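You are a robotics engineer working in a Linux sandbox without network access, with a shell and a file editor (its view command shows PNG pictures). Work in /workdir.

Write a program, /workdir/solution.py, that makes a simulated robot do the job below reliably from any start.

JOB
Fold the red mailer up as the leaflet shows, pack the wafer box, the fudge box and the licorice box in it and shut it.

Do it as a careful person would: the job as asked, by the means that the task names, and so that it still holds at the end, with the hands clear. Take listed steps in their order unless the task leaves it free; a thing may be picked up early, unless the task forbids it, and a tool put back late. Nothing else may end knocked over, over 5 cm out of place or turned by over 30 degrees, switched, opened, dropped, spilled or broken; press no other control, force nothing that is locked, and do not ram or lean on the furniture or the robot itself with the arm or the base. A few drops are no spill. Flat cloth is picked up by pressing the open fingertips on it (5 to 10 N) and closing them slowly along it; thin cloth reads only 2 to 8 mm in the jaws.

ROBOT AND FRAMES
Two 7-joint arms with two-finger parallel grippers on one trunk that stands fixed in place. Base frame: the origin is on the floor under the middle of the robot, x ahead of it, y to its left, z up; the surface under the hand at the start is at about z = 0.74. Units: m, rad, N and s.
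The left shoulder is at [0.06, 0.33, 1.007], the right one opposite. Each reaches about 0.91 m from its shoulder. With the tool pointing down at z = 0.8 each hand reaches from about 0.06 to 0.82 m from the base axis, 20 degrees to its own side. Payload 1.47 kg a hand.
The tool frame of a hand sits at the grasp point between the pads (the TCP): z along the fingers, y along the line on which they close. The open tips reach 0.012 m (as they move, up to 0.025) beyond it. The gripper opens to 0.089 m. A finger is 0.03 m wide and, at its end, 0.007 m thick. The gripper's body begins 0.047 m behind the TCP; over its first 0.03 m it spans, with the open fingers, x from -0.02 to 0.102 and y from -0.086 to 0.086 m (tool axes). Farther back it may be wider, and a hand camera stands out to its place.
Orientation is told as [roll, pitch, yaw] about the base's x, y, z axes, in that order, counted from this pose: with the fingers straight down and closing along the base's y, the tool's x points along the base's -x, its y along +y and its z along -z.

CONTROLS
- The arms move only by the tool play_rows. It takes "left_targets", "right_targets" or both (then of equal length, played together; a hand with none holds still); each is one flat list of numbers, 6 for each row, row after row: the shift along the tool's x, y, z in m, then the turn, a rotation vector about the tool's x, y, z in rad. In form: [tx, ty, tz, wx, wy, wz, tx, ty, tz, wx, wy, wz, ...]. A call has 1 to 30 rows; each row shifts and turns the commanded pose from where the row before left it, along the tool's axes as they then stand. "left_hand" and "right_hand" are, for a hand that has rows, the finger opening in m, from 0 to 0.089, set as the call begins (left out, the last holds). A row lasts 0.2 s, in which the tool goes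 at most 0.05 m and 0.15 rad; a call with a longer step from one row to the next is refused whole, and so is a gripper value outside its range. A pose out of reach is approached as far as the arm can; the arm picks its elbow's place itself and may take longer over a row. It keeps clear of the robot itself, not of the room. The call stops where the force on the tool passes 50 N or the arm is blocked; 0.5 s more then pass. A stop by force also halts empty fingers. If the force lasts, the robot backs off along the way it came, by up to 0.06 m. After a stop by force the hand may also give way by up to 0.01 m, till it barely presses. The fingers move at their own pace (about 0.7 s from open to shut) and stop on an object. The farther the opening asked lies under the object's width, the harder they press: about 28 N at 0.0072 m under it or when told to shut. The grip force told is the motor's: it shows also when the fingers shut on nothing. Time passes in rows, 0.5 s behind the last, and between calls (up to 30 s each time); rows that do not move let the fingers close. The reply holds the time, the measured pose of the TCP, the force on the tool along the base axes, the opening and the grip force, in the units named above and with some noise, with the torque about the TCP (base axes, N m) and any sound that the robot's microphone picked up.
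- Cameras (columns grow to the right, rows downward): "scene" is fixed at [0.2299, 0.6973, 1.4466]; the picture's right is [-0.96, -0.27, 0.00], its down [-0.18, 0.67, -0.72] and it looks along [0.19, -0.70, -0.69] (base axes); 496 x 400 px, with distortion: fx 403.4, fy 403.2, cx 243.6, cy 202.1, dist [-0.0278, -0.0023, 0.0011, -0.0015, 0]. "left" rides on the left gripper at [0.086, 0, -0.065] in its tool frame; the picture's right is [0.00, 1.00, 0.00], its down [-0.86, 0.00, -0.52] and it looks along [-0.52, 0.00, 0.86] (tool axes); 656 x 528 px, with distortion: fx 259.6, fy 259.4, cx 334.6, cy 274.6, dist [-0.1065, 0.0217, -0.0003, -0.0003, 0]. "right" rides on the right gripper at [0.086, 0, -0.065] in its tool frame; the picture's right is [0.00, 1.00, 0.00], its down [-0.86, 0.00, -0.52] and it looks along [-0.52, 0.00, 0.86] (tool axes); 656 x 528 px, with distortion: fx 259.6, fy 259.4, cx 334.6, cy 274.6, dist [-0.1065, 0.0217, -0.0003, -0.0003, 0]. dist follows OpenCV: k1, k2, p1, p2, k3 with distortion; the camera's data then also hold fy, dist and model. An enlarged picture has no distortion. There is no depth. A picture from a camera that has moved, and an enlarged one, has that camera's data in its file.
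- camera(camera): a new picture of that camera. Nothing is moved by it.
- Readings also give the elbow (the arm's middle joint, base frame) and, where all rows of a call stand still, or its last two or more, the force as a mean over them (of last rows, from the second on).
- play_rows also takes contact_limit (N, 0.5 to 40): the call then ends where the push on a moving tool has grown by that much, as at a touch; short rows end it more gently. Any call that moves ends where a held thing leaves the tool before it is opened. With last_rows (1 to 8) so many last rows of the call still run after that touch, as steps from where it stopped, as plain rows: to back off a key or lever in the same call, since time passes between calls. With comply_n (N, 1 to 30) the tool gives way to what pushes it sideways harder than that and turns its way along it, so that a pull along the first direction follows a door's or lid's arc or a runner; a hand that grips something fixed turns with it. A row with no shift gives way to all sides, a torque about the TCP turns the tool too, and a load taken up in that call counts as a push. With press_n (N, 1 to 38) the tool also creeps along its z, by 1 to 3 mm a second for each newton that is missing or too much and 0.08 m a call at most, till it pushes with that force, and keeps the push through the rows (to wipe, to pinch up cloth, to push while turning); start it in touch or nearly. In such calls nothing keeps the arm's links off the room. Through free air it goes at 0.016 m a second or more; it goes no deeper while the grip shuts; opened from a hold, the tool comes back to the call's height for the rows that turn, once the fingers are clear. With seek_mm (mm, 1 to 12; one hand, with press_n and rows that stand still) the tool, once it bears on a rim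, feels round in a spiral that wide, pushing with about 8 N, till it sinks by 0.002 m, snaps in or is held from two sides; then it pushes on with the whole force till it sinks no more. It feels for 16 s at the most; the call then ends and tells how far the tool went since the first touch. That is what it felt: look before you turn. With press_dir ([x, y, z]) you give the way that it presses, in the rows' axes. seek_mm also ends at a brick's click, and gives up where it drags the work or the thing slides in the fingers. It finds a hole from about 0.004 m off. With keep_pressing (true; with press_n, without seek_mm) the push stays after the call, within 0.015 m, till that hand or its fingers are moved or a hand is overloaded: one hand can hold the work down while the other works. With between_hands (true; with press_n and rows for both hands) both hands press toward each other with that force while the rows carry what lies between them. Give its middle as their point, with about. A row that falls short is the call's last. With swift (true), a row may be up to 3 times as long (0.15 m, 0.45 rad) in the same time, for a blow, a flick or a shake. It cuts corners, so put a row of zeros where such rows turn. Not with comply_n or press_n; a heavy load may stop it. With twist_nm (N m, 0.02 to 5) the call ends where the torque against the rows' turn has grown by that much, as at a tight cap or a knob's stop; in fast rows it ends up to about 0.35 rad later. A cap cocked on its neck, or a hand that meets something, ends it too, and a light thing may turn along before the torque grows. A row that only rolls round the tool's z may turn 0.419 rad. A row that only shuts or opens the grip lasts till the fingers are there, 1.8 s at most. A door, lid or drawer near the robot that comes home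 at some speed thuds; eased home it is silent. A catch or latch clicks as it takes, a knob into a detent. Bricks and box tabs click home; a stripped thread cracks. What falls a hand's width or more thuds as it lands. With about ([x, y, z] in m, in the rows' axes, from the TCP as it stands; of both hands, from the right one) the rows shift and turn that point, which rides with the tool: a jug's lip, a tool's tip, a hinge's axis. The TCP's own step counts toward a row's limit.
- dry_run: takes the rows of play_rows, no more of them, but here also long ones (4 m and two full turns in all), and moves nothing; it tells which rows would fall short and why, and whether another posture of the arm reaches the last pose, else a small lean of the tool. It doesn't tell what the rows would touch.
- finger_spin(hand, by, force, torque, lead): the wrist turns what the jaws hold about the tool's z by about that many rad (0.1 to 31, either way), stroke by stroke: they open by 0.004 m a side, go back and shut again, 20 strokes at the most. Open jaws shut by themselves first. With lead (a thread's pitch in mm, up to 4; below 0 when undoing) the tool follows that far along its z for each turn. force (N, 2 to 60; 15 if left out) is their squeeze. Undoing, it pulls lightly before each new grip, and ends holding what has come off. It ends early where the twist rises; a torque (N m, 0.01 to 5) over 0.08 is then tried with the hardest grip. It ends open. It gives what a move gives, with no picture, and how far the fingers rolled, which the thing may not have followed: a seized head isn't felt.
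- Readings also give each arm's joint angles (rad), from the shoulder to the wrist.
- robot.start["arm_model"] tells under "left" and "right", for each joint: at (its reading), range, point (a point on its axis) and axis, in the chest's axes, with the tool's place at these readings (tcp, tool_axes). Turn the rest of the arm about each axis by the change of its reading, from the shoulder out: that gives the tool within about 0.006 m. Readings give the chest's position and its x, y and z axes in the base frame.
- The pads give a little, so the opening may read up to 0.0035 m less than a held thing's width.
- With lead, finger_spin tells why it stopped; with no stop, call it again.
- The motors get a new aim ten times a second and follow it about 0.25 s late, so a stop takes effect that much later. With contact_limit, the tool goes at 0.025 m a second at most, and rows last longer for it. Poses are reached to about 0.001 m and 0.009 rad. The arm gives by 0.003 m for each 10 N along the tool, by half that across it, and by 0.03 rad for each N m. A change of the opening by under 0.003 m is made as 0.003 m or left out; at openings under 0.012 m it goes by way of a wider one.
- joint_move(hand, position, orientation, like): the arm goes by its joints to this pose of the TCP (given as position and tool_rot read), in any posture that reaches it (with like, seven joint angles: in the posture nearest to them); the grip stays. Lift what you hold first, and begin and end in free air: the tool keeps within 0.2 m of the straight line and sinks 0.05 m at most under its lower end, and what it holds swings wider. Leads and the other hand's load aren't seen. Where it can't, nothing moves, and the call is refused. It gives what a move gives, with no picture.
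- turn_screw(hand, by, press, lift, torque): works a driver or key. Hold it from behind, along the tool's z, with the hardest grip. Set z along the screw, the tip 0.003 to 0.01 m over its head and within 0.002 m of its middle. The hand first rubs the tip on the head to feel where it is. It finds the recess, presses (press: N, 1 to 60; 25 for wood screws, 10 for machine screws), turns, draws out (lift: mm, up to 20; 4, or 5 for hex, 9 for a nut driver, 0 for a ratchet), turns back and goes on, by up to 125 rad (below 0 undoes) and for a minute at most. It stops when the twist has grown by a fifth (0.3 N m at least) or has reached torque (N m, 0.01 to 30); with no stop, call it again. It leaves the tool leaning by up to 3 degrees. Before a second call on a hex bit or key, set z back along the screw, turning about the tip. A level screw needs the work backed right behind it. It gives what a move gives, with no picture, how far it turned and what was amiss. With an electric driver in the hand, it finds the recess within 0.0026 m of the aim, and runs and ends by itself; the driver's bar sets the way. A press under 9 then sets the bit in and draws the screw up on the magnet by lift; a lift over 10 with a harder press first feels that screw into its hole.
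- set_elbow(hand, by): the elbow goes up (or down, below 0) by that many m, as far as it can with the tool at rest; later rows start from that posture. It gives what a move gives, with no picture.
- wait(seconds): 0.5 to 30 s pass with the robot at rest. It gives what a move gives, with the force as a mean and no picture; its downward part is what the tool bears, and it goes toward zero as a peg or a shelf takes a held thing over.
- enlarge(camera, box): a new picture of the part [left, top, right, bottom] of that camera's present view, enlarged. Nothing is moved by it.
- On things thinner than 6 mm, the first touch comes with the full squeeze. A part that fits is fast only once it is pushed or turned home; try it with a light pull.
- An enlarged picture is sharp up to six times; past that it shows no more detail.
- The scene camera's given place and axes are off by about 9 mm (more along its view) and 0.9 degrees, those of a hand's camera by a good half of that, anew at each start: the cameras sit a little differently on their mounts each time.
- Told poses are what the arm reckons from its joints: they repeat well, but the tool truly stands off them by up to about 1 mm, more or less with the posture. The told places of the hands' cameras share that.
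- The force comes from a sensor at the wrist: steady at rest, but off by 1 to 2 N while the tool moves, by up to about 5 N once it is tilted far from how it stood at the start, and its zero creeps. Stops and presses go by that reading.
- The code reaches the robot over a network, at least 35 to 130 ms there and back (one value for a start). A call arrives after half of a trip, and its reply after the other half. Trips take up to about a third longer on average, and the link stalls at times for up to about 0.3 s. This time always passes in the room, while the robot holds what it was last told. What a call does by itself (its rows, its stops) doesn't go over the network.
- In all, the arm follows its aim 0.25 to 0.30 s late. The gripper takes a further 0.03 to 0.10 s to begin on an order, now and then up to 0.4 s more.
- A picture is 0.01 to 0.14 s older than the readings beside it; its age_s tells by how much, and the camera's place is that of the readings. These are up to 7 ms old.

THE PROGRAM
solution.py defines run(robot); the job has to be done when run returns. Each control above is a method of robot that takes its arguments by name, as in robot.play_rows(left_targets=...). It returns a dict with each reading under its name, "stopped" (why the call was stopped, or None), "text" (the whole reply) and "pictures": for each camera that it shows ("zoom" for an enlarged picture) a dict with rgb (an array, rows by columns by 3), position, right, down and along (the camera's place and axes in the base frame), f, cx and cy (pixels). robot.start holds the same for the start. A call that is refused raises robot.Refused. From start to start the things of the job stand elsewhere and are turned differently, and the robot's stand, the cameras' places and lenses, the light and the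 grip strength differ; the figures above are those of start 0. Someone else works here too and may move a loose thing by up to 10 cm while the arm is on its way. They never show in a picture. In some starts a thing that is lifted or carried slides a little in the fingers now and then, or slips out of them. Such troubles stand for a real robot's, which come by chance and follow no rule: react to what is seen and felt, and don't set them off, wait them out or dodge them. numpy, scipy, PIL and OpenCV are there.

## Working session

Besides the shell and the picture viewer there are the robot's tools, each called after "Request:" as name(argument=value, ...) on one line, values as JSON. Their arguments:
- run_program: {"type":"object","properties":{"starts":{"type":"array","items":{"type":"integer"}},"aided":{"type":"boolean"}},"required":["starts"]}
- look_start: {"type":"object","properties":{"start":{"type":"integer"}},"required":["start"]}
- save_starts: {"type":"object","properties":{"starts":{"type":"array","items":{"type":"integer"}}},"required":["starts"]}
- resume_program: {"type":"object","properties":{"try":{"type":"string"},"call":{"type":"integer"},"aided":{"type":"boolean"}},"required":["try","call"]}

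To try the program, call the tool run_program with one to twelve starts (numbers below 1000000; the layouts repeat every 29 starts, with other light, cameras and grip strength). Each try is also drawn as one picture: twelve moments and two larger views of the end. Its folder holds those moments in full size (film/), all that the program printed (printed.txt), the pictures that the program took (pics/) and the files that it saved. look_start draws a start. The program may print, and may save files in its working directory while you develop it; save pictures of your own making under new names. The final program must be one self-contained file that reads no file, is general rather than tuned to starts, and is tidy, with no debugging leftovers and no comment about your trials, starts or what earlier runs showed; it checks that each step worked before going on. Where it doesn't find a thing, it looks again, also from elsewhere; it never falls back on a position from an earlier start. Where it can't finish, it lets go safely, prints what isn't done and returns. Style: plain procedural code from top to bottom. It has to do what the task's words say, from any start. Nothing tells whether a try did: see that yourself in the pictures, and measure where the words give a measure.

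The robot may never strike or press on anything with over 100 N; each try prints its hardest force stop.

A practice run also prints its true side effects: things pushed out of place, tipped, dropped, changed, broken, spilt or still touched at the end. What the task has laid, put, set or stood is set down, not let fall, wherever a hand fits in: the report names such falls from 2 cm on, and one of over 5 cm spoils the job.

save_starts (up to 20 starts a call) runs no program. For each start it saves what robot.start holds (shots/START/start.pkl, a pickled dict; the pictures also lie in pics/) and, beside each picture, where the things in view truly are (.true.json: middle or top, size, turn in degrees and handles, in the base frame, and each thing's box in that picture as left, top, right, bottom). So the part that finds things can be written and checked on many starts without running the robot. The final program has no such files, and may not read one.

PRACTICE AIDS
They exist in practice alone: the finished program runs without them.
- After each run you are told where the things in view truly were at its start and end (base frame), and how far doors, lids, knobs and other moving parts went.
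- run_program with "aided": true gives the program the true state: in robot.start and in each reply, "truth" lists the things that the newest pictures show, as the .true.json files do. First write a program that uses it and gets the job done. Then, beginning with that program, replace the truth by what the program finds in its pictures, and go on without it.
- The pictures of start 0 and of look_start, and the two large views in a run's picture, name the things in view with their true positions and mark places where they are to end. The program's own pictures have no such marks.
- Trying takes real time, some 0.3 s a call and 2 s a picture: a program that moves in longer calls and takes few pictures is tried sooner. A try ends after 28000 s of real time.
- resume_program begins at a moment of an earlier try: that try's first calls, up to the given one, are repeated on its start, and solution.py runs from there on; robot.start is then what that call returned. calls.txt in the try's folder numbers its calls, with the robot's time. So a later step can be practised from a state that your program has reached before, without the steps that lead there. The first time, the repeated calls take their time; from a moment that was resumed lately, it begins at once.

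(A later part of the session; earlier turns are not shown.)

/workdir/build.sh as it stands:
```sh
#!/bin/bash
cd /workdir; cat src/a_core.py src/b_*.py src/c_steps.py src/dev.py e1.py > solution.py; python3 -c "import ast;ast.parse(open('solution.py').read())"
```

Request:
run_program(starts=[116,162,205,330])

```text
start 116: the program ran to its end; ended at 1033 s after 611 calls; force stops 0; side effects: none; picture: runs/096_start116/film.png
truly, at the start (base frame, m): red mailer middle [0.318, 0.139, 0.741], turned -92.0 degrees; wafer box middle [0.402, -0.331, 0.758], turned 144.0 degrees; red mailer inside top [0.322, 0.139, 0.743], turned -92.0 degrees; fudge box middle [0.445, -0.258, 0.759], turned 149.0 degrees; licorice box middle [0.489, -0.185, 0.758], turned 154.0 degrees; red mailer lid middle [0.482, 0.132, 0.741], turned to -0.0 degrees (shut 90.0, open 0.0); red mailer tuck flap middle [0.56, 0.129, 0.741], turned to -0.0 degrees (shut 90.0, open 0.0); red mailer back wall middle [0.401, 0.135, 0.741], turned to -0.0 degrees (shut 90.0, open 0.0); red mailer right lid wing middle [0.478, 0.027, 0.741], turned to 0.0 degrees (shut 90.0, open 0.0); treat board middle [0.445, -0.258, 0.744], turned 149.0 degrees; red mailer left lid wing middle [0.486, 0.237, 0.741], turned to 0.0 degrees (shut 90.0, open 0.0); red mailer right back ear middle [0.395, 0.023, 0.741], turned to 0.0 degrees (shut 90.0, open 0.0); red mailer left back ear middle [0.404, 0.248, 0.741], turned to 0.0 degrees (shut 90.0, open 0.0); red mailer right outer wall middle [0.313, 0.014, 0.741], turned to -0.0 degrees (shut 90.0, open 0.0); red mailer right wall top middle [0.311, -0.021, 0.741], turned to -0.0 degrees (shut 90.0, open 0.0); red mailer left outer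 wall middle [0.323, 0.264, 0.741], turned to -0.0 degrees (shut 90.0, open 0.0)
truly, at the end (base frame, m): red mailer middle [0.495, 0.181, 0.741], turned -92.0 degrees; wafer box middle [0.402, -0.331, 0.758], turned 144.0 degrees; red mailer inside top [0.499, 0.181, 0.743], turned -92.0 degrees; fudge box middle [0.504, 0.15, 0.753], turned -2.0 degrees; licorice box middle [0.501, 0.209, 0.752], turned -2.0 degrees; red mailer left lid wing middle [0.553, 0.284, 0.854], turned to -1.3 degrees (shut 90.0, open 0.0); red mailer left wall top middle [0.499, 0.271, 0.804], turned to 92.8 degrees (shut 90.0, open 0.0); red mailer tuck flap middle [0.55, 0.179, 0.932], turned to 1.1 degrees (shut 90.0, open 0.0); red mailer left outer wall middle [0.499, 0.275, 0.773], turned to 89.6 degrees (shut 90.0, open 0.0); red mailer left inner wall middle [0.499, 0.268, 0.774], turned to 86.5 degrees (shut 90.0, open 0.0); red mailer lid middle [0.548, 0.179, 0.854], turned to -0.6 degrees (shut 90.0, open 0.0); treat board middle [0.445, -0.258, 0.744], turned 149.0 degrees; red mailer front wall middle [0.443, 0.183, 0.773], turned to 89.4 degrees (shut 90.0, open 0.0); red mailer back wall middle [0.547, 0.179, 0.773], turned to 89.4 degrees (shut 90.0, open 0.0); red mailer right lid wing middle [0.545, 0.074, 0.854], turned to -1.0 degrees (shut 90.0, open 0.0); red mailer right wall top middle [0.492, 0.091, 0.805], turned to 89.7 degrees (shut 90.0, open 0.0)
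truly, parts that move: red mailer lid turns from 90 (shut) to 0 (open) degrees: -0 at the start, -3.2 to 12.7 on the way, -0.6 at the end; red mailer tuck flap turns from 90 (shut) to 0 (open) degrees: -0 at the start, -0.1 to 1.9 on the way, 1.1 at the end; red mailer back wall turns from 90 (shut) to 0 (open) degrees: -0 at the start, -0 to 145.4 on the way, 89.4 at the end; red mailer right lid wing turns from 90 (shut) to 0 (open) degrees: 0 at the start, -5.2 to 0 on the way, -1 at the end; red mailer left lid wing turns from 90 (shut) to 0 (open) degrees: 0 at the start, -1.4 to 13 on the way, -1.3 at the end; red mailer right back ear turns from 90 (shut) to 0 (open) degrees: 0 at the start, -21.3 to 172 on the way, 89.4 at the end; red mailer left back ear turns from 90 (shut) to 0 (open) degrees: 0 at the start, -21.3 to 171.4 on the way, 89.4 at the end; red mailer right outer wall turns from 90 (shut) to 0 (open) degrees: -0 at the start, -0 to 91 on the way, 89.6 at the end
Trying again: the right arm found no way to its next place.
Trying again: the right hand did not get where it was sent (stopped in row 3 (right hand): the arm was blocked; the commanded pose is now the measured one).
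Trying again: the right hand did not get where it was sent (stopped in row 3 (right hand): the arm was blocked; the commanded pose is now the measured one).
Trying again: the right hand did not get where it was sent (stopped in row 4 (right hand): the arm was blocked; the commanded pose is now the measured one).
Giving up: the hands could not be parked. Not done: pack the wafer box, fold the right wing, fold the tuck flap, fold the left wing, shut the lid.
Trying again: the right hand did not get where it was sent (stopped in row 4 (right hand): the arm was blocked; the commanded pose is now the measured one).
Trying again: the right hand did not get where it was sent (stopped in row 4 (right hand): the arm was blocked; the commanded pose is now the measured one).
Trying again: the right hand did not get where it was sent (stopped in row 4 (right hand): the arm was blocked; the commanded pose is now the measured one).
The hands are not both parked: the hands could not be parked.

start 162: the program ran to its end; ended at 1254 s after 762 calls; force stops 0; side effects: none; picture: runs/096_start162/film.png
truly, at the start (base frame, m): red mailer middle [0.306, 0.197, 0.741], turned -93.0 degrees; wafer box middle [0.51, -0.07, 0.758], turned -42.0 degrees; red mailer inside top [0.31, 0.197, 0.743], turned -93.0 degrees; fudge box middle [0.459, -0.138, 0.759], turned -37.0 degrees; licorice box middle [0.408, -0.207, 0.758], turned -32.0 degrees; red mailer back wall middle [0.389, 0.193, 0.741], turned to -0.0 degrees (shut 90.0, open 0.0); red mailer lid middle [0.47, 0.188, 0.741], turned to -0.0 degrees (shut 90.0, open 0.0); red mailer left back ear middle [0.393, 0.305, 0.741], turned to 0.0 degrees (shut 90.0, open 0.0); red mailer left lid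 wing middle [0.476, 0.293, 0.741], turned to 0.0 degrees (shut 90.0, open 0.0); red mailer left outer wall middle [0.313, 0.322, 0.741], turned to -0.0 degrees (shut 90.0, open 0.0); red mailer right back ear middle [0.382, 0.08, 0.741], turned to 0.0 degrees (shut 90.0, open 0.0); red mailer tuck flap middle [0.548, 0.184, 0.741], turned to -0.0 degrees (shut 90.0, open 0.0); red mailer right lid wing middle [0.465, 0.083, 0.741], turned to 0.0 degrees (shut 90.0, open 0.0); red mailer left wall top middle [0.314, 0.357, 0.741], turned to -0.0 degrees (shut 90.0, open 0.0); treat board middle [0.459, -0.138, 0.744], turned -37.0 degrees; red mailer right outer wall middle [0.3, 0.072, 0.741], turned to -0.0 degrees (shut 90.0, open 0.0)
truly, at the end (base frame, m): red mailer left wall top middle [0.488, 0.342, 0.804], turned to 91.8 degrees (shut 90.0, open 0.0); red mailer left lid wing middle [0.487, 0.331, 0.779], turned to 95.4 degrees (shut 90.0, open 0.0); red mailer left outer wall middle [0.489, 0.345, 0.773], turned to 89.6 degrees (shut 90.0, open 0.0); red mailer left inner wall middle [0.487, 0.338, 0.774], turned to 87.5 degrees (shut 90.0, open 0.0); treat board middle [0.459, -0.138, 0.744], turned -37.0 degrees; red mailer lid middle [0.465, 0.255, 0.802], turned to 91.4 degrees (shut 90.0, open 0.0); red mailer front wall middle [0.414, 0.269, 0.773], turned to 89.3 degrees (shut 90.0, open 0.0); red mailer tuck flap middle [0.417, 0.268, 0.772], turned to 88.2 degrees (shut 90.0, open 0.0); red mailer back wall middle [0.513, 0.241, 0.773], turned to 91.1 degrees (shut 90.0, open 0.0); red mailer right wall top middle [0.44, 0.168, 0.805], turned to 78.0 degrees (shut 90.0, open 0.0); red mailer right inner wall middle [0.441, 0.172, 0.775], turned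 to 101.2 degrees (shut 90.0, open 0.0); red mailer right outer wall middle [0.439, 0.165, 0.773], turned to 89.7 degrees (shut 90.0, open 0.0)
truly, parts that move: red mailer back wall turns from 90 (shut) to 0 (open) degrees: -0 at the start, -0 to 145.6 on the way, 91.1 at the end; red mailer lid turns from 90 (shut) to 0 (open) degrees: -0 at the start, -1.2 to 91.5 on the way, 91.4 at the end; red mailer left back ear turns from 90 (shut) to 0 (open) degrees: 0 at the start, -9.2 to 170.4 on the way, 89.4 at the end; red mailer left lid wing turns from 90 (shut) to 0 (open) degrees: 0 at the start, -2.2 to 166.3 on the way, 95.4 at the end; red mailer left outer wall turns from 90 (shut) to 0 (open) degrees: -0 at the start, -0 to 90.5 on the way, 89.6 at the end; red mailer right back ear turns from 90 (shut) to 0 (open) degrees: 0 at the start, -21.8 to 169.7 on the way, 89.5 at the end; red mailer tuck flap turns from 90 (shut) to 0 (open) degrees: -0 at the start, -0 to 112.3 on the way, 88.2 at the end; red mailer right lid wing turns from 90 (shut) to 0 (open) degrees: 0 at the start, -3 to 165.3 on the way, 94.6 at the end
The mailer is folded, packed and shut.

start 205: the program ran to its end; ended at 1358 s after 809 calls; force stops 0; side effects: none; picture: runs/096_start205/film.png
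truly, at the start (base frame, m): red mailer middle [0.526, 0.063, 0.741], turned -37.0 degrees; wafer box middle [0.576, -0.342, 0.758], turned -172.0 degrees; red mailer inside top [0.528, 0.066, 0.743], turned -37.0 degrees; fudge box middle [0.557, -0.259, 0.759], turned -167.0 degrees; licorice box middle [0.538, -0.176, 0.758], turned -162.0 degrees; red mailer left outer wall middle [0.426, 0.137, 0.741], turned to -0.0 degrees (shut 90.0, open 0.0); red mailer left wall top middle [0.398, 0.158, 0.741], turned to -0.0 degrees (shut 90.0, open 0.0); red mailer left back ear middle [0.484, 0.195, 0.741], turned to 0.0 degrees (shut 90.0, open 0.0); red mailer left front ear middle [0.387, 0.064, 0.741], turned to -0.0 degrees (shut 90.0, open 0.0); red mailer left inner wall middle [0.37, 0.178, 0.741], turned to -0.0 degrees (shut 90.0, open 0.0); red mailer back wall middle [0.576, 0.13, 0.741], turned to -0.0 degrees (shut 90.0, open 0.0); red mailer front wall middle [0.477, -0.004, 0.741], turned to 0.0 degrees (shut 90.0, open 0.0); red mailer left lid wing middle [0.54, 0.257, 0.741], turned to 0.0 degrees (shut 90.0, open 0.0); treat board middle [0.557, -0.259, 0.744], turned -167.0 degrees; red mailer lid middle [0.624, 0.195, 0.741], turned to -0.0 degrees (shut 90.0, open 0.0); red mailer right outer wall middle [0.626, -0.012, 0.741], turned to -0.0 degrees (shut 90.0, open 0.0)
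truly, at the end (base frame, m): red mailer left wall top middle [0.504, 0.276, 0.804], turned to 93.2 degrees (shut 90.0, open 0.0); red mailer left outer wall middle [0.504, 0.279, 0.773], turned to 89.6 degrees (shut 90.0, open 0.0); red mailer left lid wing middle [0.505, 0.264, 0.78], turned to 98.9 degrees (shut 90.0, open 0.0); red mailer left inner wall middle [0.503, 0.272, 0.773], turned to 86.2 degrees (shut 90.0, open 0.0); red mailer right wall top middle [0.495, 0.095, 0.805], turned to 87.7 degrees (shut 90.0, open 0.0); treat board middle [0.557, -0.259, 0.744], turned -167.0 degrees; red mailer lid middle [0.5, 0.186, 0.802], turned to 91.4 degrees (shut 90.0, open 0.0); red mailer right outer wall middle [0.495, 0.092, 0.773], turned to 89.6 degrees (shut 90.0, open 0.0); red mailer right inner wall middle [0.495, 0.099, 0.774], turned to 91.6 degrees (shut 90.0, open 0.0); red mailer front wall middle [0.448, 0.188, 0.773], turned to 89.3 degrees (shut 90.0, open 0.0); red mailer back wall middle [0.55, 0.183, 0.773], turned to 91.1 degrees (shut 90.0, open 0.0)
truly, parts that move: red mailer left outer wall turns from 90 (shut) to 0 (open) degrees: -0 at the start, -0 to 91.6 on the way, 89.6 at the end; red mailer left wall top turns from 90 (shut) to 0 (open) degrees: -0 at the start, -0.1 to 94.8 on the way, 93.2 at the end; red mailer left back ear turns from 90 (shut) to 0 (open) degrees: 0 at the start, -20.9 to 172 on the way, 89.4 at the end; red mailer left front ear turns from 90 (shut) to 0 (open) degrees: -0 at the start, -29.9 to 168.5 on the way, 89.4 at the end; red mailer left inner wall turns from 90 (shut) to 0 (open) degrees: -0 at the start, -0 to 136.4 on the way, 86.2 at the end; red mailer back wall turns from 90 (shut) to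 0 (open) degrees: -0 at the start, -0 to 145.3 on the way, 91.1 at the end; red mailer front wall turns from 90 (shut) to 0 (open) degrees: 0 at the start, 0 to 147.5 on the way, 89.3 at the end; red mailer left lid wing turns from 90 (shut) to 0 (open) degrees: 0 at the start, -2.2 to 172 on the way, 98.9 at the end
Trying again: the box slipped out of the fingers.
Trying again: the box slipped out of the fingers.
The mailer is folded, packed and shut.

start 330: the program ran to its end; ended at 1298 s after 703 calls; force stops 0; side effects: none; picture: runs/096_start330/film.png
truly, at the start (base frame, m): red mailer middle [0.503, 0.151, 0.741], turned -86.0 degrees; wafer box middle [0.504, -0.225, 0.758], turned 65.0 degrees; red mailer inside top [0.507, 0.151, 0.743], turned -86.0 degrees; fudge box middle [0.584, -0.254, 0.759], turned 70.0 degrees; licorice box middle [0.664, -0.283, 0.758], turned 75.0 degrees; red mailer front wall middle [0.42, 0.144, 0.741], turned to 0.0 degrees (shut 90.0, open 0.0); red mailer left front ear middle [0.413, 0.257, 0.741], turned to -0.0 degrees (shut 90.0, open 0.0); red mailer left outer wall middle [0.493, 0.275, 0.741], turned to -0.0 degrees (shut 90.0, open 0.0); red mailer right front ear middle [0.43, 0.032, 0.741], turned to -0.0 degrees (shut 90.0, open 0.0); red mailer back wall middle [0.586, 0.157, 0.741], turned to -0.0 degrees (shut 90.0, open 0.0); red mailer left wall top middle [0.491, 0.31, 0.741], turned to -0.0 degrees (shut 90.0, open 0.0); red mailer right outer wall middle [0.512, 0.026, 0.741], turned to -0.0 degrees (shut 90.0, open 0.0); red mailer left back ear middle [0.576, 0.269, 0.741], turned to 0.0 degrees (shut 90.0, open 0.0); red mailer left inner wall middle [0.488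, 0.344, 0.741], turned to -0.0 degrees (shut 90.0, open 0.0); red mailer right wall top middle [0.515, -0.009, 0.741], turned to -0.0 degrees (shut 90.0, open 0.0); red mailer right back ear middle [0.593, 0.045, 0.741], turned to 0.0 degrees (shut 90.0, open 0.0)
truly, at the end (base frame, m): red mailer left wall top middle [0.478, 0.261, 0.805], turned to 89.3 degrees (shut 90.0, open 0.0); red mailer left outer wall middle [0.478, 0.265, 0.773], turned to 89.6 degrees (shut 90.0, open 0.0); red mailer left inner wall middle [0.478, 0.257, 0.774], turned to 90.1 degrees (shut 90.0, open 0.0); red mailer right wall top middle [0.489, 0.081, 0.805], turned to 89.2 degrees (shut 90.0, open 0.0); red mailer right outer wall middle [0.489, 0.078, 0.773], turned to 89.6 degrees (shut 90.0, open 0.0); treat board middle [0.584, -0.254, 0.744], turned 70.0 degrees; red mailer right inner wall middle [0.488, 0.085, 0.774], turned to 90.2 degrees (shut 90.0, open 0.0); red mailer lid middle [0.484, 0.171, 0.802], turned to 91.4 degrees (shut 90.0, open 0.0); red mailer front wall middle [0.431, 0.168, 0.773], turned to 89.3 degrees (shut 90.0, open 0.0); red mailer back wall middle [0.534, 0.174, 0.773], turned to 91.1 degrees (shut 90.0, open 0.0)
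truly, parts that move: red mailer front wall turns from 90 (shut) to 0 (open) degrees: 0 at the start, 0 to 147.4 on the way, 89.3 at the end; red mailer left front ear turns from 90 (shut) to 0 (open) degrees: -0 at the start, -29.4 to 170.8 on the way, 89.4 at the end; red mailer left outer wall turns from 90 (shut) to 0 (open) degrees: -0 at the start, -0 to 90.9 on the way, 89.6 at the end; red mailer right front ear turns from 90 (shut) to 0 (open) degrees: -0 at the start, -29.4 to 164.6 on the way, 91 at the end; red mailer back wall turns from 90 (shut) to 0 (open) degrees: -0 at the start, -0 to 144.2 on the way, 91.1 at the end; red mailer left wall top turns from 90 (shut) to 0 (open) degrees: -0 at the start, -0.2 to 90.5 on the way, 89.3 at the end; red mailer right outer wall turns from 90 (shut) to 0 (open) degrees: -0 at the start, -0 to 91.2 on the way, 89.6 at the end; red mailer left back ear turns from 90 (shut) to 0 (open) degrees: 0 at the start, -18.2 to 166.9 on the way, 89.4 at the end
The mailer is folded, packed and shut.
```

```bash
cd /workdir; tail -32 runs/096_start116/calls.txt | cut -c1-150 | tr '\n' ';'; ls runs/096_start116 runs/096_start116/pics | tail -12
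```

```text
579 997.0 s joint_move;580 997.1 s camera;581 998.2 s play_rows;582 1001.0 s joint_move;583 1002.8 s play_rows;584 1002.8 s camera;585 1002.9 s camera;586 1002.9 s camera;587 1004.4 s play_rows;588 1005.8 s joint_move;589 1007.0 s joint_move;590 1008.3 s joint_move;591 1009.6 s joint_move;592 1011.0 s joint_move;593 1011.1 s camera;594 1013.6 s joint_move;595 1014.8 s joint_move;596 1015.9 s joint_move;597 1017.1 s joint_move;598 1018.1 s joint_move;599 1019.2 s joint_move;600 1021.1 s joint_move;601 1022.3 s joint_move;602 1023.4 s joint_move;603 1024.6 s joint_move;604 1025.6 s joint_move;605 1026.7 s play_rows;606 1027.8 s play_rows;607 1029.3 s play_rows;608 1030.6 s play_rows;609 1032.1 s play_rows;610 1033.4 s play_rows;607_right.json
607_right.png
616_right.json
616_right.png
620_scene.json
620_scene.png
621_left.json
621_left.png
622_right.json
622_right.png
629_right.json
629_right.png
```

View /workdir/runs/096_start116/film.png

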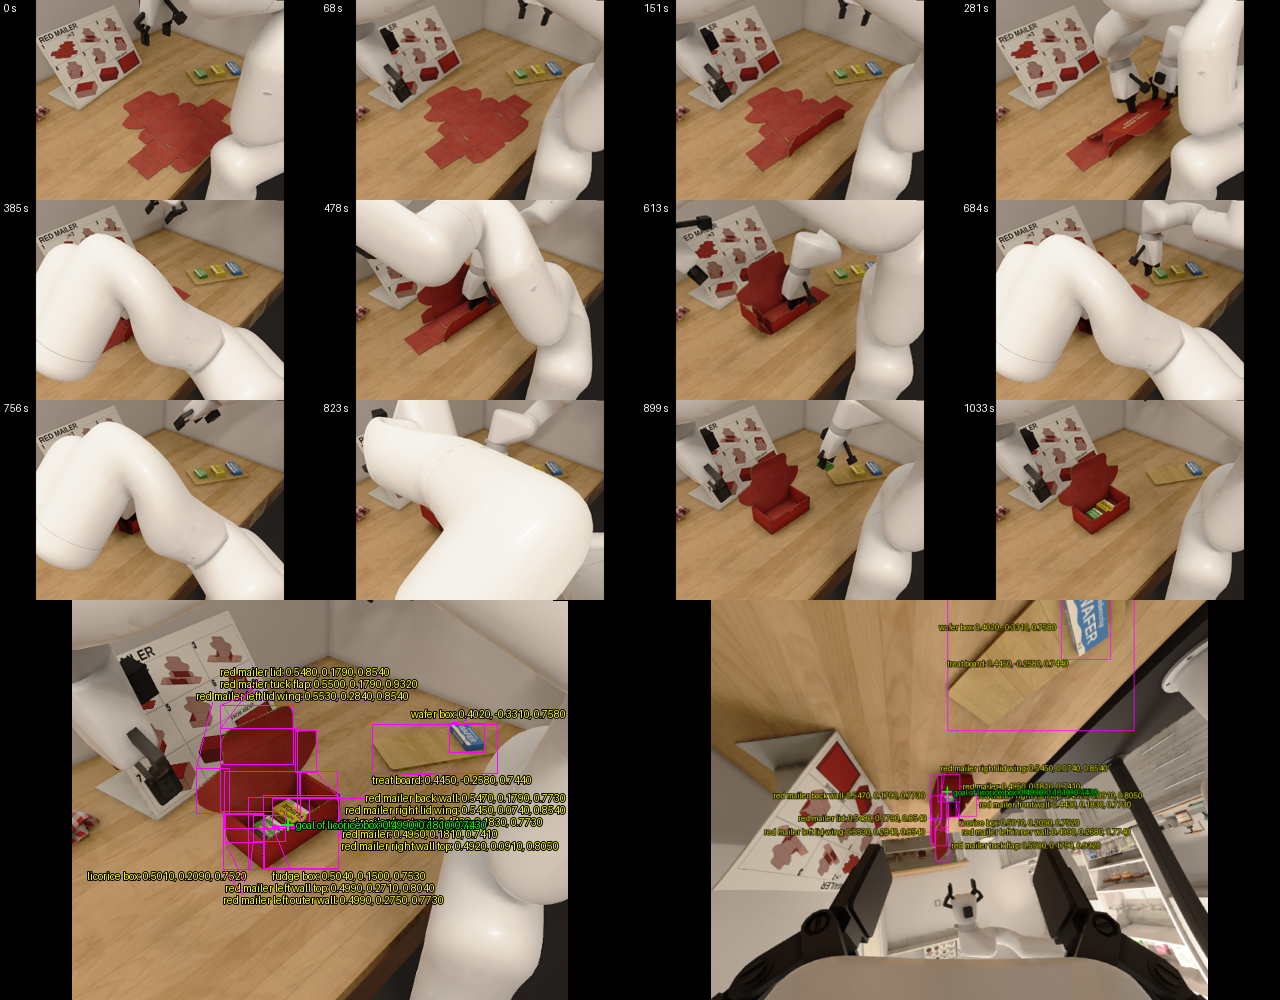

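```bash
cd /workdir && ./build.sh && ls && cat src/a_core.py
```

```text
__pycache__
build.sh
ds.py
e1.py
final.sh
geo.py
kin.py
lib.py
lib0.py
lib1.py
mock.py
mont.py
off.py
pics
runs
shots
solution.py
src
start0
tmp
vis.py
"""Fold the red mailer, pack the three boxes into it and shut it.

Lengths are in mm and angles in degrees, except in calls to the robot. World frame: the base
frame with z counted from the table top. Mailer frame: origin in the middle of the mailer's
floor, u toward the lid, v to the left, z up. A pose is a pair (position, rotation matrix).
"""
import cv2
import numpy as np
from scipy.spatial.transform import Rotation

LEFT, RIGHT = 'left', 'right'
SIDE = {LEFT: 1, RIGHT: -1}
OTHER = {LEFT: RIGHT, RIGHT: LEFT}
CAMERAS = ('scene', LEFT, RIGHT)
TABLE = np.array([0.0, 0.0, 740.0])
DOWN = np.diag([-1.0, 1.0, -1.0])
FINGER_EDGE = 15.4
RIGHT_WALL = -480

# What the program knows: the last reading, each hand's target, the mailer's place and folds, the boxes and so on.
S = {}


# ---------------------------------------------------------------- poses

def cos(angle):
    return np.cos(np.radians(angle))


def sin(angle):
    return np.sin(np.radians(angle))


def wrap(angle, period=360):
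    return (angle + period / 2) % period - period / 2


def turn(x=0.0, y=0.0, z=0.0):
    return Rotation.from_rotvec([x, y, z], degrees=True).as_matrix()


def turn_between(first, second):
    return Rotation.from_matrix(first.T @ second).as_rotvec()


def aim(yaw, lean_u=0, lean_v=0):
    """Hand pointing down, its camera toward -u at yaw 0, its wrist leaning toward u and v."""
    return turn(-lean_v, lean_u) @ turn(z=yaw) @ DOWN


def fingertip(opening=0, edge=0):
    """The middle of the fingertips in the tool frame, or with edge=1 their edge on the camera's side."""
    return np.array([edge * FINGER_EDGE, 0, np.interp(opening, [0, 20, 50, 65, 89], [24.2, 25.2, 22.8, 19.7, 12])])


def tip_at(u, v, z, rotation, opening=0, edge=0):
    return np.array([u, v, z]) - rotation @ fingertip(opening, edge), rotation


def edge_at(yaw, out, across, z, lean):
    """The shut fingers' edge, `out` from the mailer's middle in the direction `yaw` and facing it."""
    return tip_at(*turn(z=yaw) @ [out, across, z], turn(z=yaw) @ aim(0, lean), edge=1)


def carried(place, pose):
    """A pose given in the frame that lies at place = (x, y, yaw)."""
    rotation = turn(z=place[2])
    return rotation @ pose[0] + [place[0], place[1], 0], rotation @ pose[1]


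def to_world(pose):
    return carried(S['place'], pose)


def to_mailer(pose):
    x, y, yaw = S['place']
    return turn(z=-yaw) @ (pose[0] - [x, y, 0]), turn(z=-yaw) @ pose[1]


def measured(hand):
    reading = S['reading']
    rotation = Rotation.from_euler('xyz', reading[hand + '_tool_rot']).as_matrix() @ DOWN
    return np.array(reading[hand + '_position']) * 1000 - TABLE, rotation


def tip_now(hand, edge=0):
    position, rotation = to_mailer(measured(hand))
    return position + rotation @ fingertip(0, edge)


def shifted(hand, du=0, dv=0, dz=0):
    position, rotation = to_mailer(S['target'][hand])
    return position + [du, dv, dz], rotation


def force(hand):
    return turn(z=-S['place'][2]) @ S['reading'][hand + '_ft_force']


def opening(hand):
    return S['reading'][hand + '_gripper_width'] * 1000


def subdivide(start, path, step, angle=0.12):
    poses = []
    for end in path:
        shift, rotation = end[0] - start[0], turn_between(start[1], end[1])
        count = int(max(1, np.ceil(np.linalg.norm(shift) / step), np.ceil(np.linalg.norm(rotation) / angle)))
        for part in np.arange(1, count + 1) / count:
            poses.append((start[0] + part * shift, start[1] @ Rotation.from_rotvec(part * rotation).as_matrix()))
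        start = end
    return poses


# ---------------------------------------------------------------- arm postures

def arm_chain(hand, joints):
    """Joint points, joint axes, TCP and tool rotation for each row of joint angles."""
    model = S['arm_model'][hand]
    rotation = np.tile(np.eye(3), (len(joints), 1, 1))
    origin = np.tile(S['chest'], (len(joints), 1))
    points, axes = [], []
    for k in range(7):
        point, axis = 1000 * np.array(model['point'][k]), np.array(model['axis'][k])
        points.append(origin + rotation @ point)
        axes.append(rotation @ axis)
        step = Rotation.from_rotvec(np.outer(joints[:, k] - model['at'][k], axis)).as_matrix()
        origin = origin + np.einsum('nij,nj->ni', rotation, point - step @ point)
        rotation = rotation @ step
    tcp = origin + rotation @ (1000 * np.array(model['tcp']))
    return np.stack(points, 1), np.stack(axes, 1), tcp, rotation @ np.transpose(model['tool_axes'])


def follow(hand, joints, pose, steps, free=(1, 1, 1, 1, 1, 1, 1)):
    """Joint angles near the given ones that reach the pose, and by how much they miss it."""
    for _ in range(steps):
        points, axes, tcp, tool = arm_chain(hand, joints)
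        error = np.hstack([pose[0] - tcp, 300 * Rotation.from_matrix(pose[1] @ tool.transpose(0, 2, 1)).as_rotvec()])
        jacobian = np.dstack([np.cross(axes, tcp[:, None] - points), 300 * axes]) * np.array(free)[:, None]
        square = jacobian.transpose(0, 2, 1) @ jacobian + 200 * np.eye(6)
        change = (jacobian @ np.linalg.solve(square, error[..., None]))[..., 0]
        joints = joints + change / np.maximum(1, np.abs(change).max(1, keepdims=True) / 0.3)
    return joints, np.linalg.norm(error, axis=1)


def wall_gap(hand, joints):
    """How far the forearm, which bulges along the elbow's axis, stays off the room's right wall in each posture."""
    points, axes, _, _ = arm_chain(hand, joints)
    return np.minimum(points[:, 3, 1] - 125 * np.abs(axes[:, 3, 1]) - 45, points[:, 4, 1] - 90) - RIGHT_WALL


def posture_margin(hand, joints):
    """How far (rad) each posture stays from joint stops, full stretch, the body, the other arm and the wall."""
    low, high = np.transpose(S['arm_model'][hand]['range'])
    points = arm_chain(hand, joints)[0]
    other = arm_chain(OTHER[hand], np.array([S['reading'][OTHER[hand] + '_joint angles']]))[0][0]
    other = np.concatenate([np.linspace(other[3], other[4], 8), np.linspace(other[4], other[6], 3)])
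    forearm = np.linspace(points[:, 3], points[:, 4], 6, axis=1)[:, :5]
    apart = np.linalg.norm(forearm[:, :, None] - other, axis=3).min((1, 2))
    return np.min([2 * (joints - low).min(1), 2 * (high - joints).min(1), joints[:, 3] - 0.4, 3.1 - joints[:, 3],
                   2.6 - joints[:, 5], (points[:, 3, 2] - 300) / 200, (SIDE[hand] * points[:, 3, 1] - 20) / 200,
                   (apart - 175) / 100, wall_gap(hand, joints) / 100], axis=0)


def best_posture(hand, path):
    """The joint angles at the start of a path (world frame) from which the arm follows it best."""
    wrist = path[0][0] - 247 * path[0][1][:, 2] - arm_chain(hand, np.zeros((1, 7)))[0][0, 0]
    heading = -SIDE[hand] * np.arctan2(wrist[1], wrist[0])
    start = np.array([[heading - 0.6 * elbow, 0.2, elbow, 2.0, roll, 0.9, spin]
                      for elbow in np.linspace(-1.5, 1.5, 11) for roll in (-1.2, 0, 1.2) for spin in (-2, 0, 2)])
    start, _ = follow(hand, start, path[0], 50, free=(1, 1, 0, 1, 1, 1, 1))
    start[:, ::2] = wrap(start[:, ::2], 2 * np.pi)
    joints, margin, travel = start, np.full(len(start), 0.7), 0
    for pose in path[:1] + subdivide(path[0], path[1:], 40, 0.2):
        before = joints
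        joints, miss = follow(hand, joints, pose, 4)
        margin = np.minimum(margin, posture_margin(hand, joints) - miss / 10)
        travel = np.maximum(travel, np.abs(joints - before).max(1))
    best = np.argmax(margin - 0.08 * np.abs(start[:, 2]) - 0.5 * travel)
    return start[best], margin[best]


# ---------------------------------------------------------------- moving

def record(reading, hand):
    """Keep the reply to a move of this hand, and check that what was held is held still."""
    pressing = OTHER[hand] + '_still pressing with'
    before, S['reading'] = S['reading'], reading
    if pressing in before and pressing not in reading:
        raise RuntimeError('the holding hand gave way')
    if S['taken from'] is not None and reading['right_gripper_force'] < 1.2:
        S['taken from'] = None
        raise RuntimeError('the box slipped out of the fingers')


def play(hand, poses, **options):
    rows, last = [], S['target'][hand]
    for pose in poses:
        rows += [*last[1].T @ (pose[0] - last[0]) / 1000, *turn_between(last[1], pose[1])]
        last = pose
    record(S['robot'].play_rows(**{hand + '_targets': [float(x) for x in rows]}, **options), hand)
    S['target'][hand] = measured(hand) if S['reading']['stopped'] or 'press_n' in options else last
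    S['clicks'] += 'click' in S['reading']['text']
    return S['reading']['stopped']


def move(hand, path, step=30, grip=None, slack=15, **options):
    """Move along poses given in the mailer frame. True if a contact limit ended the move."""
    if grip is not None:
        options[hand + '_hand'] = grip / 1000
    poses = subdivide(S['target'][hand], [to_world(pose) for pose in path], step)
    while poses:
        stopped = play(hand, poses[:30], **options)
        position, rotation = measured(hand)
        if stopped and 'left the tool' in stopped:
            gaps = [np.linalg.norm(p - position) + 200 * np.linalg.norm(turn_between(r, rotation)) for p, r in poses[:30]]
            rest = subdivide((position, rotation), poses[int(np.argmin(gaps)):], step)
            poses = [(position, rotation)] * 6 * ('press_n' in options) + rest
        elif stopped and 'contact_limit' in options:
            return True
        elif stopped or np.linalg.norm(position - S['target'][hand][0]) > slack:
            S['target'][hand] = position, rotation
            raise RuntimeError(f'the {hand} hand did not get where it was sent ({stopped or "fell short"})')
        else:
            poses = poses[30:]
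    return False


def touch(hand, pose, limit, step=2):
    return move(hand, [pose], step=step, contact_limit=limit)


def set_grip(hand, width, rows=4):
    move(hand, [shifted(hand)] * rows, grip=width, slack=40)


def wait(seconds):
    S['reading'] = S['robot'].wait(seconds=seconds)


def joint_move(hand, pose, joints):
    low, high = np.transpose(S['arm_model'][hand]['range'])
    try:
        reading = S['robot'].joint_move(
            hand=hand, position=[float(x) for x in (pose[0] + TABLE) / 1000],
            orientation=[float(x) for x in Rotation.from_matrix(pose[1] @ DOWN).as_euler('xyz')],
            like=[float(x) for x in np.clip(joints, low, high)])
    except S['robot'].Refused:
        return False
    record(reading, hand)
    S['target'][hand] = measured(hand)
    return np.linalg.norm(S['target'][hand][0] - pose[0]) < 15


def swing_to(hand, path):
    """Go by the joints to the first pose of the path, in the posture that suits all of it.

    Where the hand would swing down, far ahead, toward the other arm or toward the wall, or the elbow
    would lean out to the wall, it goes in stages that keep it from that.
    """
    path, safe_side = [to_world(pose) for pose in path], np.array([-1, SIDE[hand], 1])
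    joints, _ = best_posture(hand, path)
    for extra in (0, 20, 80):
        stages = np.linspace(S['reading'][hand + '_joint angles'], joints, 6)[1:-1]
        leaning = (stages[:, 0] * stages[:, 1] < 0) & (wall_gap(hand, stages) < -20)
        stages += np.outer(leaning * stages[:, 0], [-1, 0, 1, 0, 0, 0, 0])
        positions, rotations = arm_chain(hand, stages)[2:]
        line = np.linspace(measured(hand)[0], path[0][0], 6)[1:-1] + [170, 0, extra]
        shifts = np.maximum((line - positions) * safe_side, 0) * safe_side
        shifts[:, 1] += np.maximum(np.minimum(line[:, 1], RIGHT_WALL + 130) - positions[:, 1], 0)
        if extra or leaning.any() or np.abs(shifts).max() > 45:
            for stage, position, rotation in zip(stages, positions + shifts, rotations):
                joint_move(hand, (position, rotation), stage)
        if joint_move(hand, path[0], joints):
            return
    raise RuntimeError(f'the {hand} arm found no way to its next place')


def raised(pose, height):
    return np.array([pose[0][0], pose[0][1], max(pose[0][2], height)]), pose[1]


def travel_height():
    """TCP height at which a hand passes over the mailer as it now stands."""
    return max(panel[:, 2].max() for panel in panel_outlines(S['fold']).values()) + 90


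def rise(hand):
    """Go up, and also ahead if the elbow would swing out to the wall otherwise.

    A press that was kept ends on the way and leaves the hand a little short.
    """
    S['target'][hand] = measured(hand)
    path = [raised(shifted(hand), travel_height())]
    joints, _ = follow(hand, np.array([S['reading'][hand + '_joint angles']]), to_world(path[0]), 12)
    ahead = min(-3 * wall_gap(hand, joints)[0], 100)
    if ahead > 0:
        path = [raised(shifted(hand), 100), (path[0][0] + [ahead, 0, 0], path[0][1])]
    move(hand, path, slack=60)
    S['target'][hand] = measured(hand)


def approach(hand, path, grip=0):
    """Come over the start of the path, look where the mailer lies now, and go down to it."""
    height, before = travel_height(), S['place'].copy()
    rise(hand)
    swing_to(hand, [raised(path[0], height)] + path + [raised(path[-1], height)])
    look(hand)
    if np.linalg.norm((S['place'] - before) / (25, 25, 8)) > 1:
        raise RuntimeError('the mailer had moved')
    move(hand, [raised(path[0], height), path[0]], grip=grip)


def withdraw(hand):
    """Lift the hand clear and park it on its own side, its camera on the mailer and its fingers out of the view."""
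    sg = SIDE[hand]
    parked = np.array([440, 150 + 290 * sg, 300]), aim(-90 * sg, 0, 15 * sg)
    if np.linalg.norm(measured(hand)[0] - parked[0]) > 5:
        rise(hand)
        swing_to(hand, [to_mailer(parked)])
    if opening(hand) < 85:
        set_grip(hand, 88)


def press_down(hand, newtons, brace=0):
    """Press on what lies under the fingers; slanted toward the shoulder, as the arm yields outward."""
    position, rotation = S['target'][hand]
    inward = (arm_chain(hand, np.zeros((1, 7)))[0][0, 0] - position) * [1, 1, 0]
    way = 0.2 * inward / np.linalg.norm(inward) + [0, 0, -1]
    rows = [(position, rotation)] * 8 + [to_world(shifted(hand, du=brace))] * 4 * (brace != 0)
    way = rotation.T @ way / np.linalg.norm(way)
    play(hand, rows, press_n=newtons, keep_pressing=True, press_dir=[float(x) for x in way])


def pin(hand, u, v, rotation, spread=0, z=3, newtons=26, brace=0, then=()):
    """Hold the mailer down with the fingertips at this point of it."""
    z += FINGER_EDGE * abs(rotation[2, 0]) + (4.7 + spread / 2) * abs(rotation[2, 1])
    path = [tip_at(u, v, z + height, rotation, spread) for height in (50, 6, -6)]
    approach(hand, path + [carried(place, path[1]) for place in then], grip=spread)
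    move(hand, path[1:2])
    if not touch(hand, path[2], 4):
        raise RuntimeError('the mailer was not under the holding hand')
    press_down(hand, newtons, brace)
    S['held at'][hand], S['fold']['floor'] = measured(hand)[0], 0


def keep_up(holder):
    """The mailer goes along with the hand that holds it when that yields."""
    S['place'][:2] += (measured(holder)[0] - S['held at'][holder])[:2]
    S['held at'][holder] = measured(holder)[0]
```

Request:
run_program(starts=[116,162], aided=true)

```text
start 116: the program ran to its end; ended at 1047 s after 629 calls; force stops 0; side effects: none; picture: runs/097_start116/film.png
truly, at the start (base frame, m): red mailer middle [0.318, 0.139, 0.741], turned -92.0 degrees; wafer box middle [0.402, -0.331, 0.758], turned 144.0 degrees; red mailer inside top [0.322, 0.139, 0.743], turned -92.0 degrees; fudge box middle [0.445, -0.258, 0.759], turned 149.0 degrees; licorice box middle [0.489, -0.185, 0.758], turned 154.0 degrees; red mailer lid middle [0.482, 0.132, 0.741], turned to -0.0 degrees (shut 90.0, open 0.0); red mailer tuck flap middle [0.56, 0.129, 0.741], turned to -0.0 degrees (shut 90.0, open 0.0); red mailer back wall middle [0.401, 0.135, 0.741], turned to -0.0 degrees (shut 90.0, open 0.0); red mailer right lid wing middle [0.478, 0.027, 0.741], turned to 0.0 degrees (shut 90.0, open 0.0); treat board middle [0.445, -0.258, 0.744], turned 149.0 degrees; red mailer left lid wing middle [0.486, 0.237, 0.741], turned to 0.0 degrees (shut 90.0, open 0.0); red mailer right back ear middle [0.395, 0.023, 0.741], turned to 0.0 degrees (shut 90.0, open 0.0); red mailer left back ear middle [0.404, 0.248, 0.741], turned to 0.0 degrees (shut 90.0, open 0.0); red mailer right outer wall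 middle [0.313, 0.014, 0.741], turned to -0.0 degrees (shut 90.0, open 0.0); red mailer right wall top middle [0.311, -0.021, 0.741], turned to -0.0 degrees (shut 90.0, open 0.0); red mailer left outer wall middle [0.323, 0.264, 0.741], turned to -0.0 degrees (shut 90.0, open 0.0)
truly, at the end (base frame, m): red mailer middle [0.499, 0.18, 0.741], turned -91.0 degrees; wafer box middle [0.402, -0.331, 0.758], turned 144.0 degrees; red mailer inside top [0.503, 0.18, 0.743], turned -91.0 degrees; fudge box middle [0.507, 0.149, 0.753], turned 0.0 degrees; licorice box middle [0.502, 0.208, 0.752], turned -1.0 degrees; red mailer left lid wing middle [0.554, 0.284, 0.854], turned to -0.4 degrees (shut 90.0, open 0.0); treat board middle [0.445, -0.258, 0.744], turned 149.0 degrees; red mailer left wall top middle [0.5, 0.27, 0.804], turned to 92.8 degrees (shut 90.0, open 0.0); red mailer tuck flap middle [0.553, 0.179, 0.932], turned to 1.1 degrees (shut 90.0, open 0.0); red mailer left outer wall middle [0.5, 0.273, 0.773], turned to 89.6 degrees (shut 90.0, open 0.0); red mailer left inner wall middle [0.5, 0.266, 0.774], turned to 86.6 degrees (shut 90.0, open 0.0); red mailer lid middle [0.552, 0.179, 0.854], turned to -0.7 degrees (shut 90.0, open 0.0); red mailer front wall middle [0.447, 0.181, 0.773], turned to 89.4 degrees (shut 90.0, open 0.0); red mailer back wall middle [0.551, 0.179, 0.773], turned to 89.4 degrees (shut 90.0, open 0.0); red mailer right lid wing middle [0.551, 0.074, 0.854], turned to -0.5 degrees (shut 90.0, open 0.0); red mailer right wall top middle [0.497, 0.09, 0.805], turned to 90.3 degrees (shut 90.0, open 0.0)
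truly, parts that move: red mailer lid turns from 90 (shut) to 0 (open) degrees: -0 at the start, -0.7 to 13 on the way, -0.7 at the end; red mailer tuck flap turns from 90 (shut) to 0 (open) degrees: -0 at the start, -0 to 1.9 on the way, 1.1 at the end; red mailer back wall turns from 90 (shut) to 0 (open) degrees: -0 at the start, -0 to 145.3 on the way, 89.4 at the end; red mailer right lid wing turns from 90 (shut) to 0 (open) degrees: 0 at the start, -0.5 to 0 on the way, -0.5 at the end; red mailer left lid wing turns from 90 (shut) to 0 (open) degrees: 0 at the start, -0.4 to 13.8 on the way, -0.4 at the end; red mailer right back ear turns from 90 (shut) to 0 (open) degrees: 0 at the start, -20.9 to 161.1 on the way, 89.4 at the end; red mailer left back ear turns from 90 (shut) to 0 (open) degrees: 0 at the start, -20.9 to 167.4 on the way, 89.4 at the end; red mailer right outer wall turns from 90 (shut) to 0 (open) degrees: -0 at the start, -0 to 90.5 on the way, 89.6 at the end
up to 40 N
  [617] stopped (right hand): the arm was blocked (forearm on something outside); the commanded pose is now the measured one
  [618] the right forearm leant on something, up to 36 N
  [618] stopped (right hand): the arm was blocked (forearm on something outside); the commanded pose is now the measured one
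  [619] the right forearm leant on something, up to 33 N
  [619] stopped (right hand): the arm was blocked; the commanded pose is now the measured one
  [620] the right forearm leant on something, up to 20 N
  [620] stopped (right hand): the arm was blocked; the commanded pose is now the measured one
  [621] the right forearm leant on something, up to 19 N
  [621] stopped (right hand): the arm was blocked; the commanded pose is now the measured one
  [622] the right forearm leant on something, up to 16 N
  [622] stopped (right hand): the arm was blocked; the commanded pose is now the measured one
  [623] the right forearm leant on something, up to 22 N
  [623] stopped (right hand): the arm was blocked; the commanded pose is now the measured one
  [624] the right forearm leant on something, up to 28 N
  [624] stopped (right hand): the arm was blocked; the commanded pose is now the measured one
  [625] the right forearm leant on something, up to 19 N
  [625] stopped (right hand): the arm was blocked; the commanded pose is now the measured one
Trying again: the right arm found no way to its next place.
  [626] the right forearm leant on something, up to 28 N
  [626] stopped in row 3 (right hand): the arm was blocked; the commanded pose is now the measured one
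Trying again: the right hand did not get where it was sent (stopped in row 3 (right hand): the arm was blocked; the commanded pose is now the measured one).
  [627] the right forearm leant on something, up to 54 N
  [627] stopped in row 4 (right hand): the arm was blocked; the commanded pose is now the measured one
Trying again: the right hand did not get where it was sent (stopped in row 4 (right hand): the arm was blocked; the commanded pose is now the measured one).
  [628] the right forearm leant on something, up to 40 N
  [628] stopped in row 3 (right hand): the arm was blocked; the commanded pose is now the measured one
Trying again: the right hand did not get where it was sent (stopped in row 3 (right hand): the arm was blocked; the commanded pose is now the measured one).
FAILED RuntimeError('the hands could not be parked') ['j:1368', 'job:1364', 'carry_out:1236', 'clear_hands:1224']

start 162: the program ran to its end; ended at 769 s after 448 calls; force stops 0; side effects: treat box is still touched; picture: runs/097_start162/film.png
truly, at the start (base frame, m): red mailer middle [0.306, 0.197, 0.741], turned -93.0 degrees; wafer box middle [0.51, -0.07, 0.758], turned -42.0 degrees; red mailer inside top [0.31, 0.197, 0.743], turned -93.0 degrees; fudge box middle [0.459, -0.138, 0.759], turned -37.0 degrees; licorice box middle [0.408, -0.207, 0.758], turned -32.0 degrees; red mailer back wall middle [0.389, 0.193, 0.741], turned to -0.0 degrees (shut 90.0, open 0.0); red mailer lid middle [0.47, 0.188, 0.741], turned to -0.0 degrees (shut 90.0, open 0.0); red mailer left back ear middle [0.393, 0.305, 0.741], turned to 0.0 degrees (shut 90.0, open 0.0); red mailer left lid wing middle [0.476, 0.293, 0.741], turned to 0.0 degrees (shut 90.0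, open 0.0); red mailer left outer wall middle [0.313, 0.322, 0.741], turned to -0.0 degrees (shut 90.0, open 0.0); red mailer right back ear middle [0.382, 0.08, 0.741], turned to 0.0 degrees (shut 90.0, open 0.0); red mailer tuck flap middle [0.548, 0.184, 0.741], turned to -0.0 degrees (shut 90.0, open 0.0); red mailer right lid wing middle [0.465, 0.083, 0.741], turned to 0.0 degrees (shut 90.0, open 0.0); red mailer left wall top middle [0.314, 0.357, 0.741], turned to -0.0 degrees (shut 90.0, open 0.0); treat board middle [0.459, -0.138, 0.744], turned -37.0 degrees; red mailer right outer wall middle [0.3, 0.072, 0.741], turned to -0.0 degrees (shut 90.0, open 0.0)
truly, at the end (base frame, m): red mailer middle [0.473, 0.245, 0.741], turned -106.0 degrees; wafer box middle [0.51, -0.07, 0.758], turned -42.0 degrees; red mailer inside top [0.477, 0.244, 0.743], turned -106.0 degrees; fudge box middle [0.459, -0.138, 0.759], turned -37.0 degrees; licorice box middle [0.408, -0.207, 0.758], turned -32.0 degrees; red mailer left front ear middle [0.468, 0.337, 0.772], turned to 95.1 degrees (shut 90.0, open 0.0); red mailer left back ear middle [0.525, 0.321, 0.772], turned to 95.5 degrees (shut 90.0, open 0.0); red mailer left outer wall middle [0.504, 0.355, 0.765], turned to 46.6 degrees (shut 90.0, open 0.0); red mailer right wall top middle [0.449, 0.158, 0.805], turned to 85.9 degrees (shut 90.0, open 0.0); red mailer front wall middle [0.423, 0.259, 0.773], turned to 88.5 degrees (shut 90.0, open 0.0); red mailer back wall middle [0.523, 0.23, 0.773], turned to 88.5 degrees (shut 90.0, open 0.0); red mailer right front ear middle [0.42, 0.166, 0.772], turned to 89.4 degrees (shut 90.0, open 0.0); red mailer left wall top middle [0.51, 0.378, 0.79], turned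 to 1.3 degrees (shut 90.0, open 0.0); red mailer right inner wall middle [0.45, 0.161, 0.774], turned to 93.5 degrees (shut 90.0, open 0.0); red mailer right outer wall middle [0.448, 0.155, 0.773], turned to 89.6 degrees (shut 90.0, open 0.0); red mailer right lid wing middle [0.498, 0.128, 0.854], turned to -1.3 degrees (shut 90.0, open 0.0)
truly, parts that move: red mailer back wall turns from 90 (shut) to 0 (open) degrees: -0 at the start, -0 to 145.5 on the way, 88.5 at the end; red mailer lid turns from 90 (shut) to 0 (open) degrees: -0 at the start, -1.1 to 12 on the way, -0.6 at the end; red mailer left back ear turns from 90 (shut) to 0 (open) degrees: 0 at the start, -21.4 to 168.9 on the way, 95.5 at the end; red mailer left lid wing turns from 90 (shut) to 0 (open) degrees: 0 at the start, -0.5 to 13.6 on the way, 0.1 at the end; red mailer left outer wall turns from 90 (shut) to 0 (open) degrees: -0 at the start, -0 to 89.6 on the way, 46.6 at the end; red mailer right back ear turns from 90 (shut) to 0 (open) degrees: 0 at the start, -21.4 to 172 on the way, 89.4 at the end; red mailer tuck flap turns from 90 (shut) to 0 (open) degrees: -0 at the start, -0.1 to 2 on the way, 1.1 at the end; red mailer right lid wing turns from 90 (shut) to 0 (open) degrees: 0 at the start, -1.7 to 0 on the way, -1.3 at the end
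layout 17 err [-0.1  0.6  0. ] table [195, 702] boxes [1, 0, 1]
  85 front=11/10  105 front=90/88  132 back=0/0  141 back=3/4  163 back=34/34  201 back=87/86  339 li=6/6  359 lo=48/48  382 ri=2/2  391 ri=4/4  411 ro=46/90  [439] heard: click
  [446] right hand out of reach, approached as far as the arm can: row 2 (row 2: the arm would meet the other arm; short by 0.027 m and 0.0 rad)
Trying again: the right hand did not get where it was sent (fell short).
  [447] right hand out of reach, approached as far as the arm can: row 1 (row 1: the arm would meet the other arm; short by 0.027 m and 0.0 rad)
Trying again: the right hand did not get where it was sent (fell short).
  [448] right hand out of reach, approached as far as the arm can: row 1 (row 1: the arm would meet the other arm; short by 0.027 m and 0.0 rad)
Trying again: the right hand did not get where it was sent (fell short).
FAILED RuntimeError('the hands could not be parked') ['j:1368', 'job:1364', 'carry_out:1236', 'clear_hands:1224']
```

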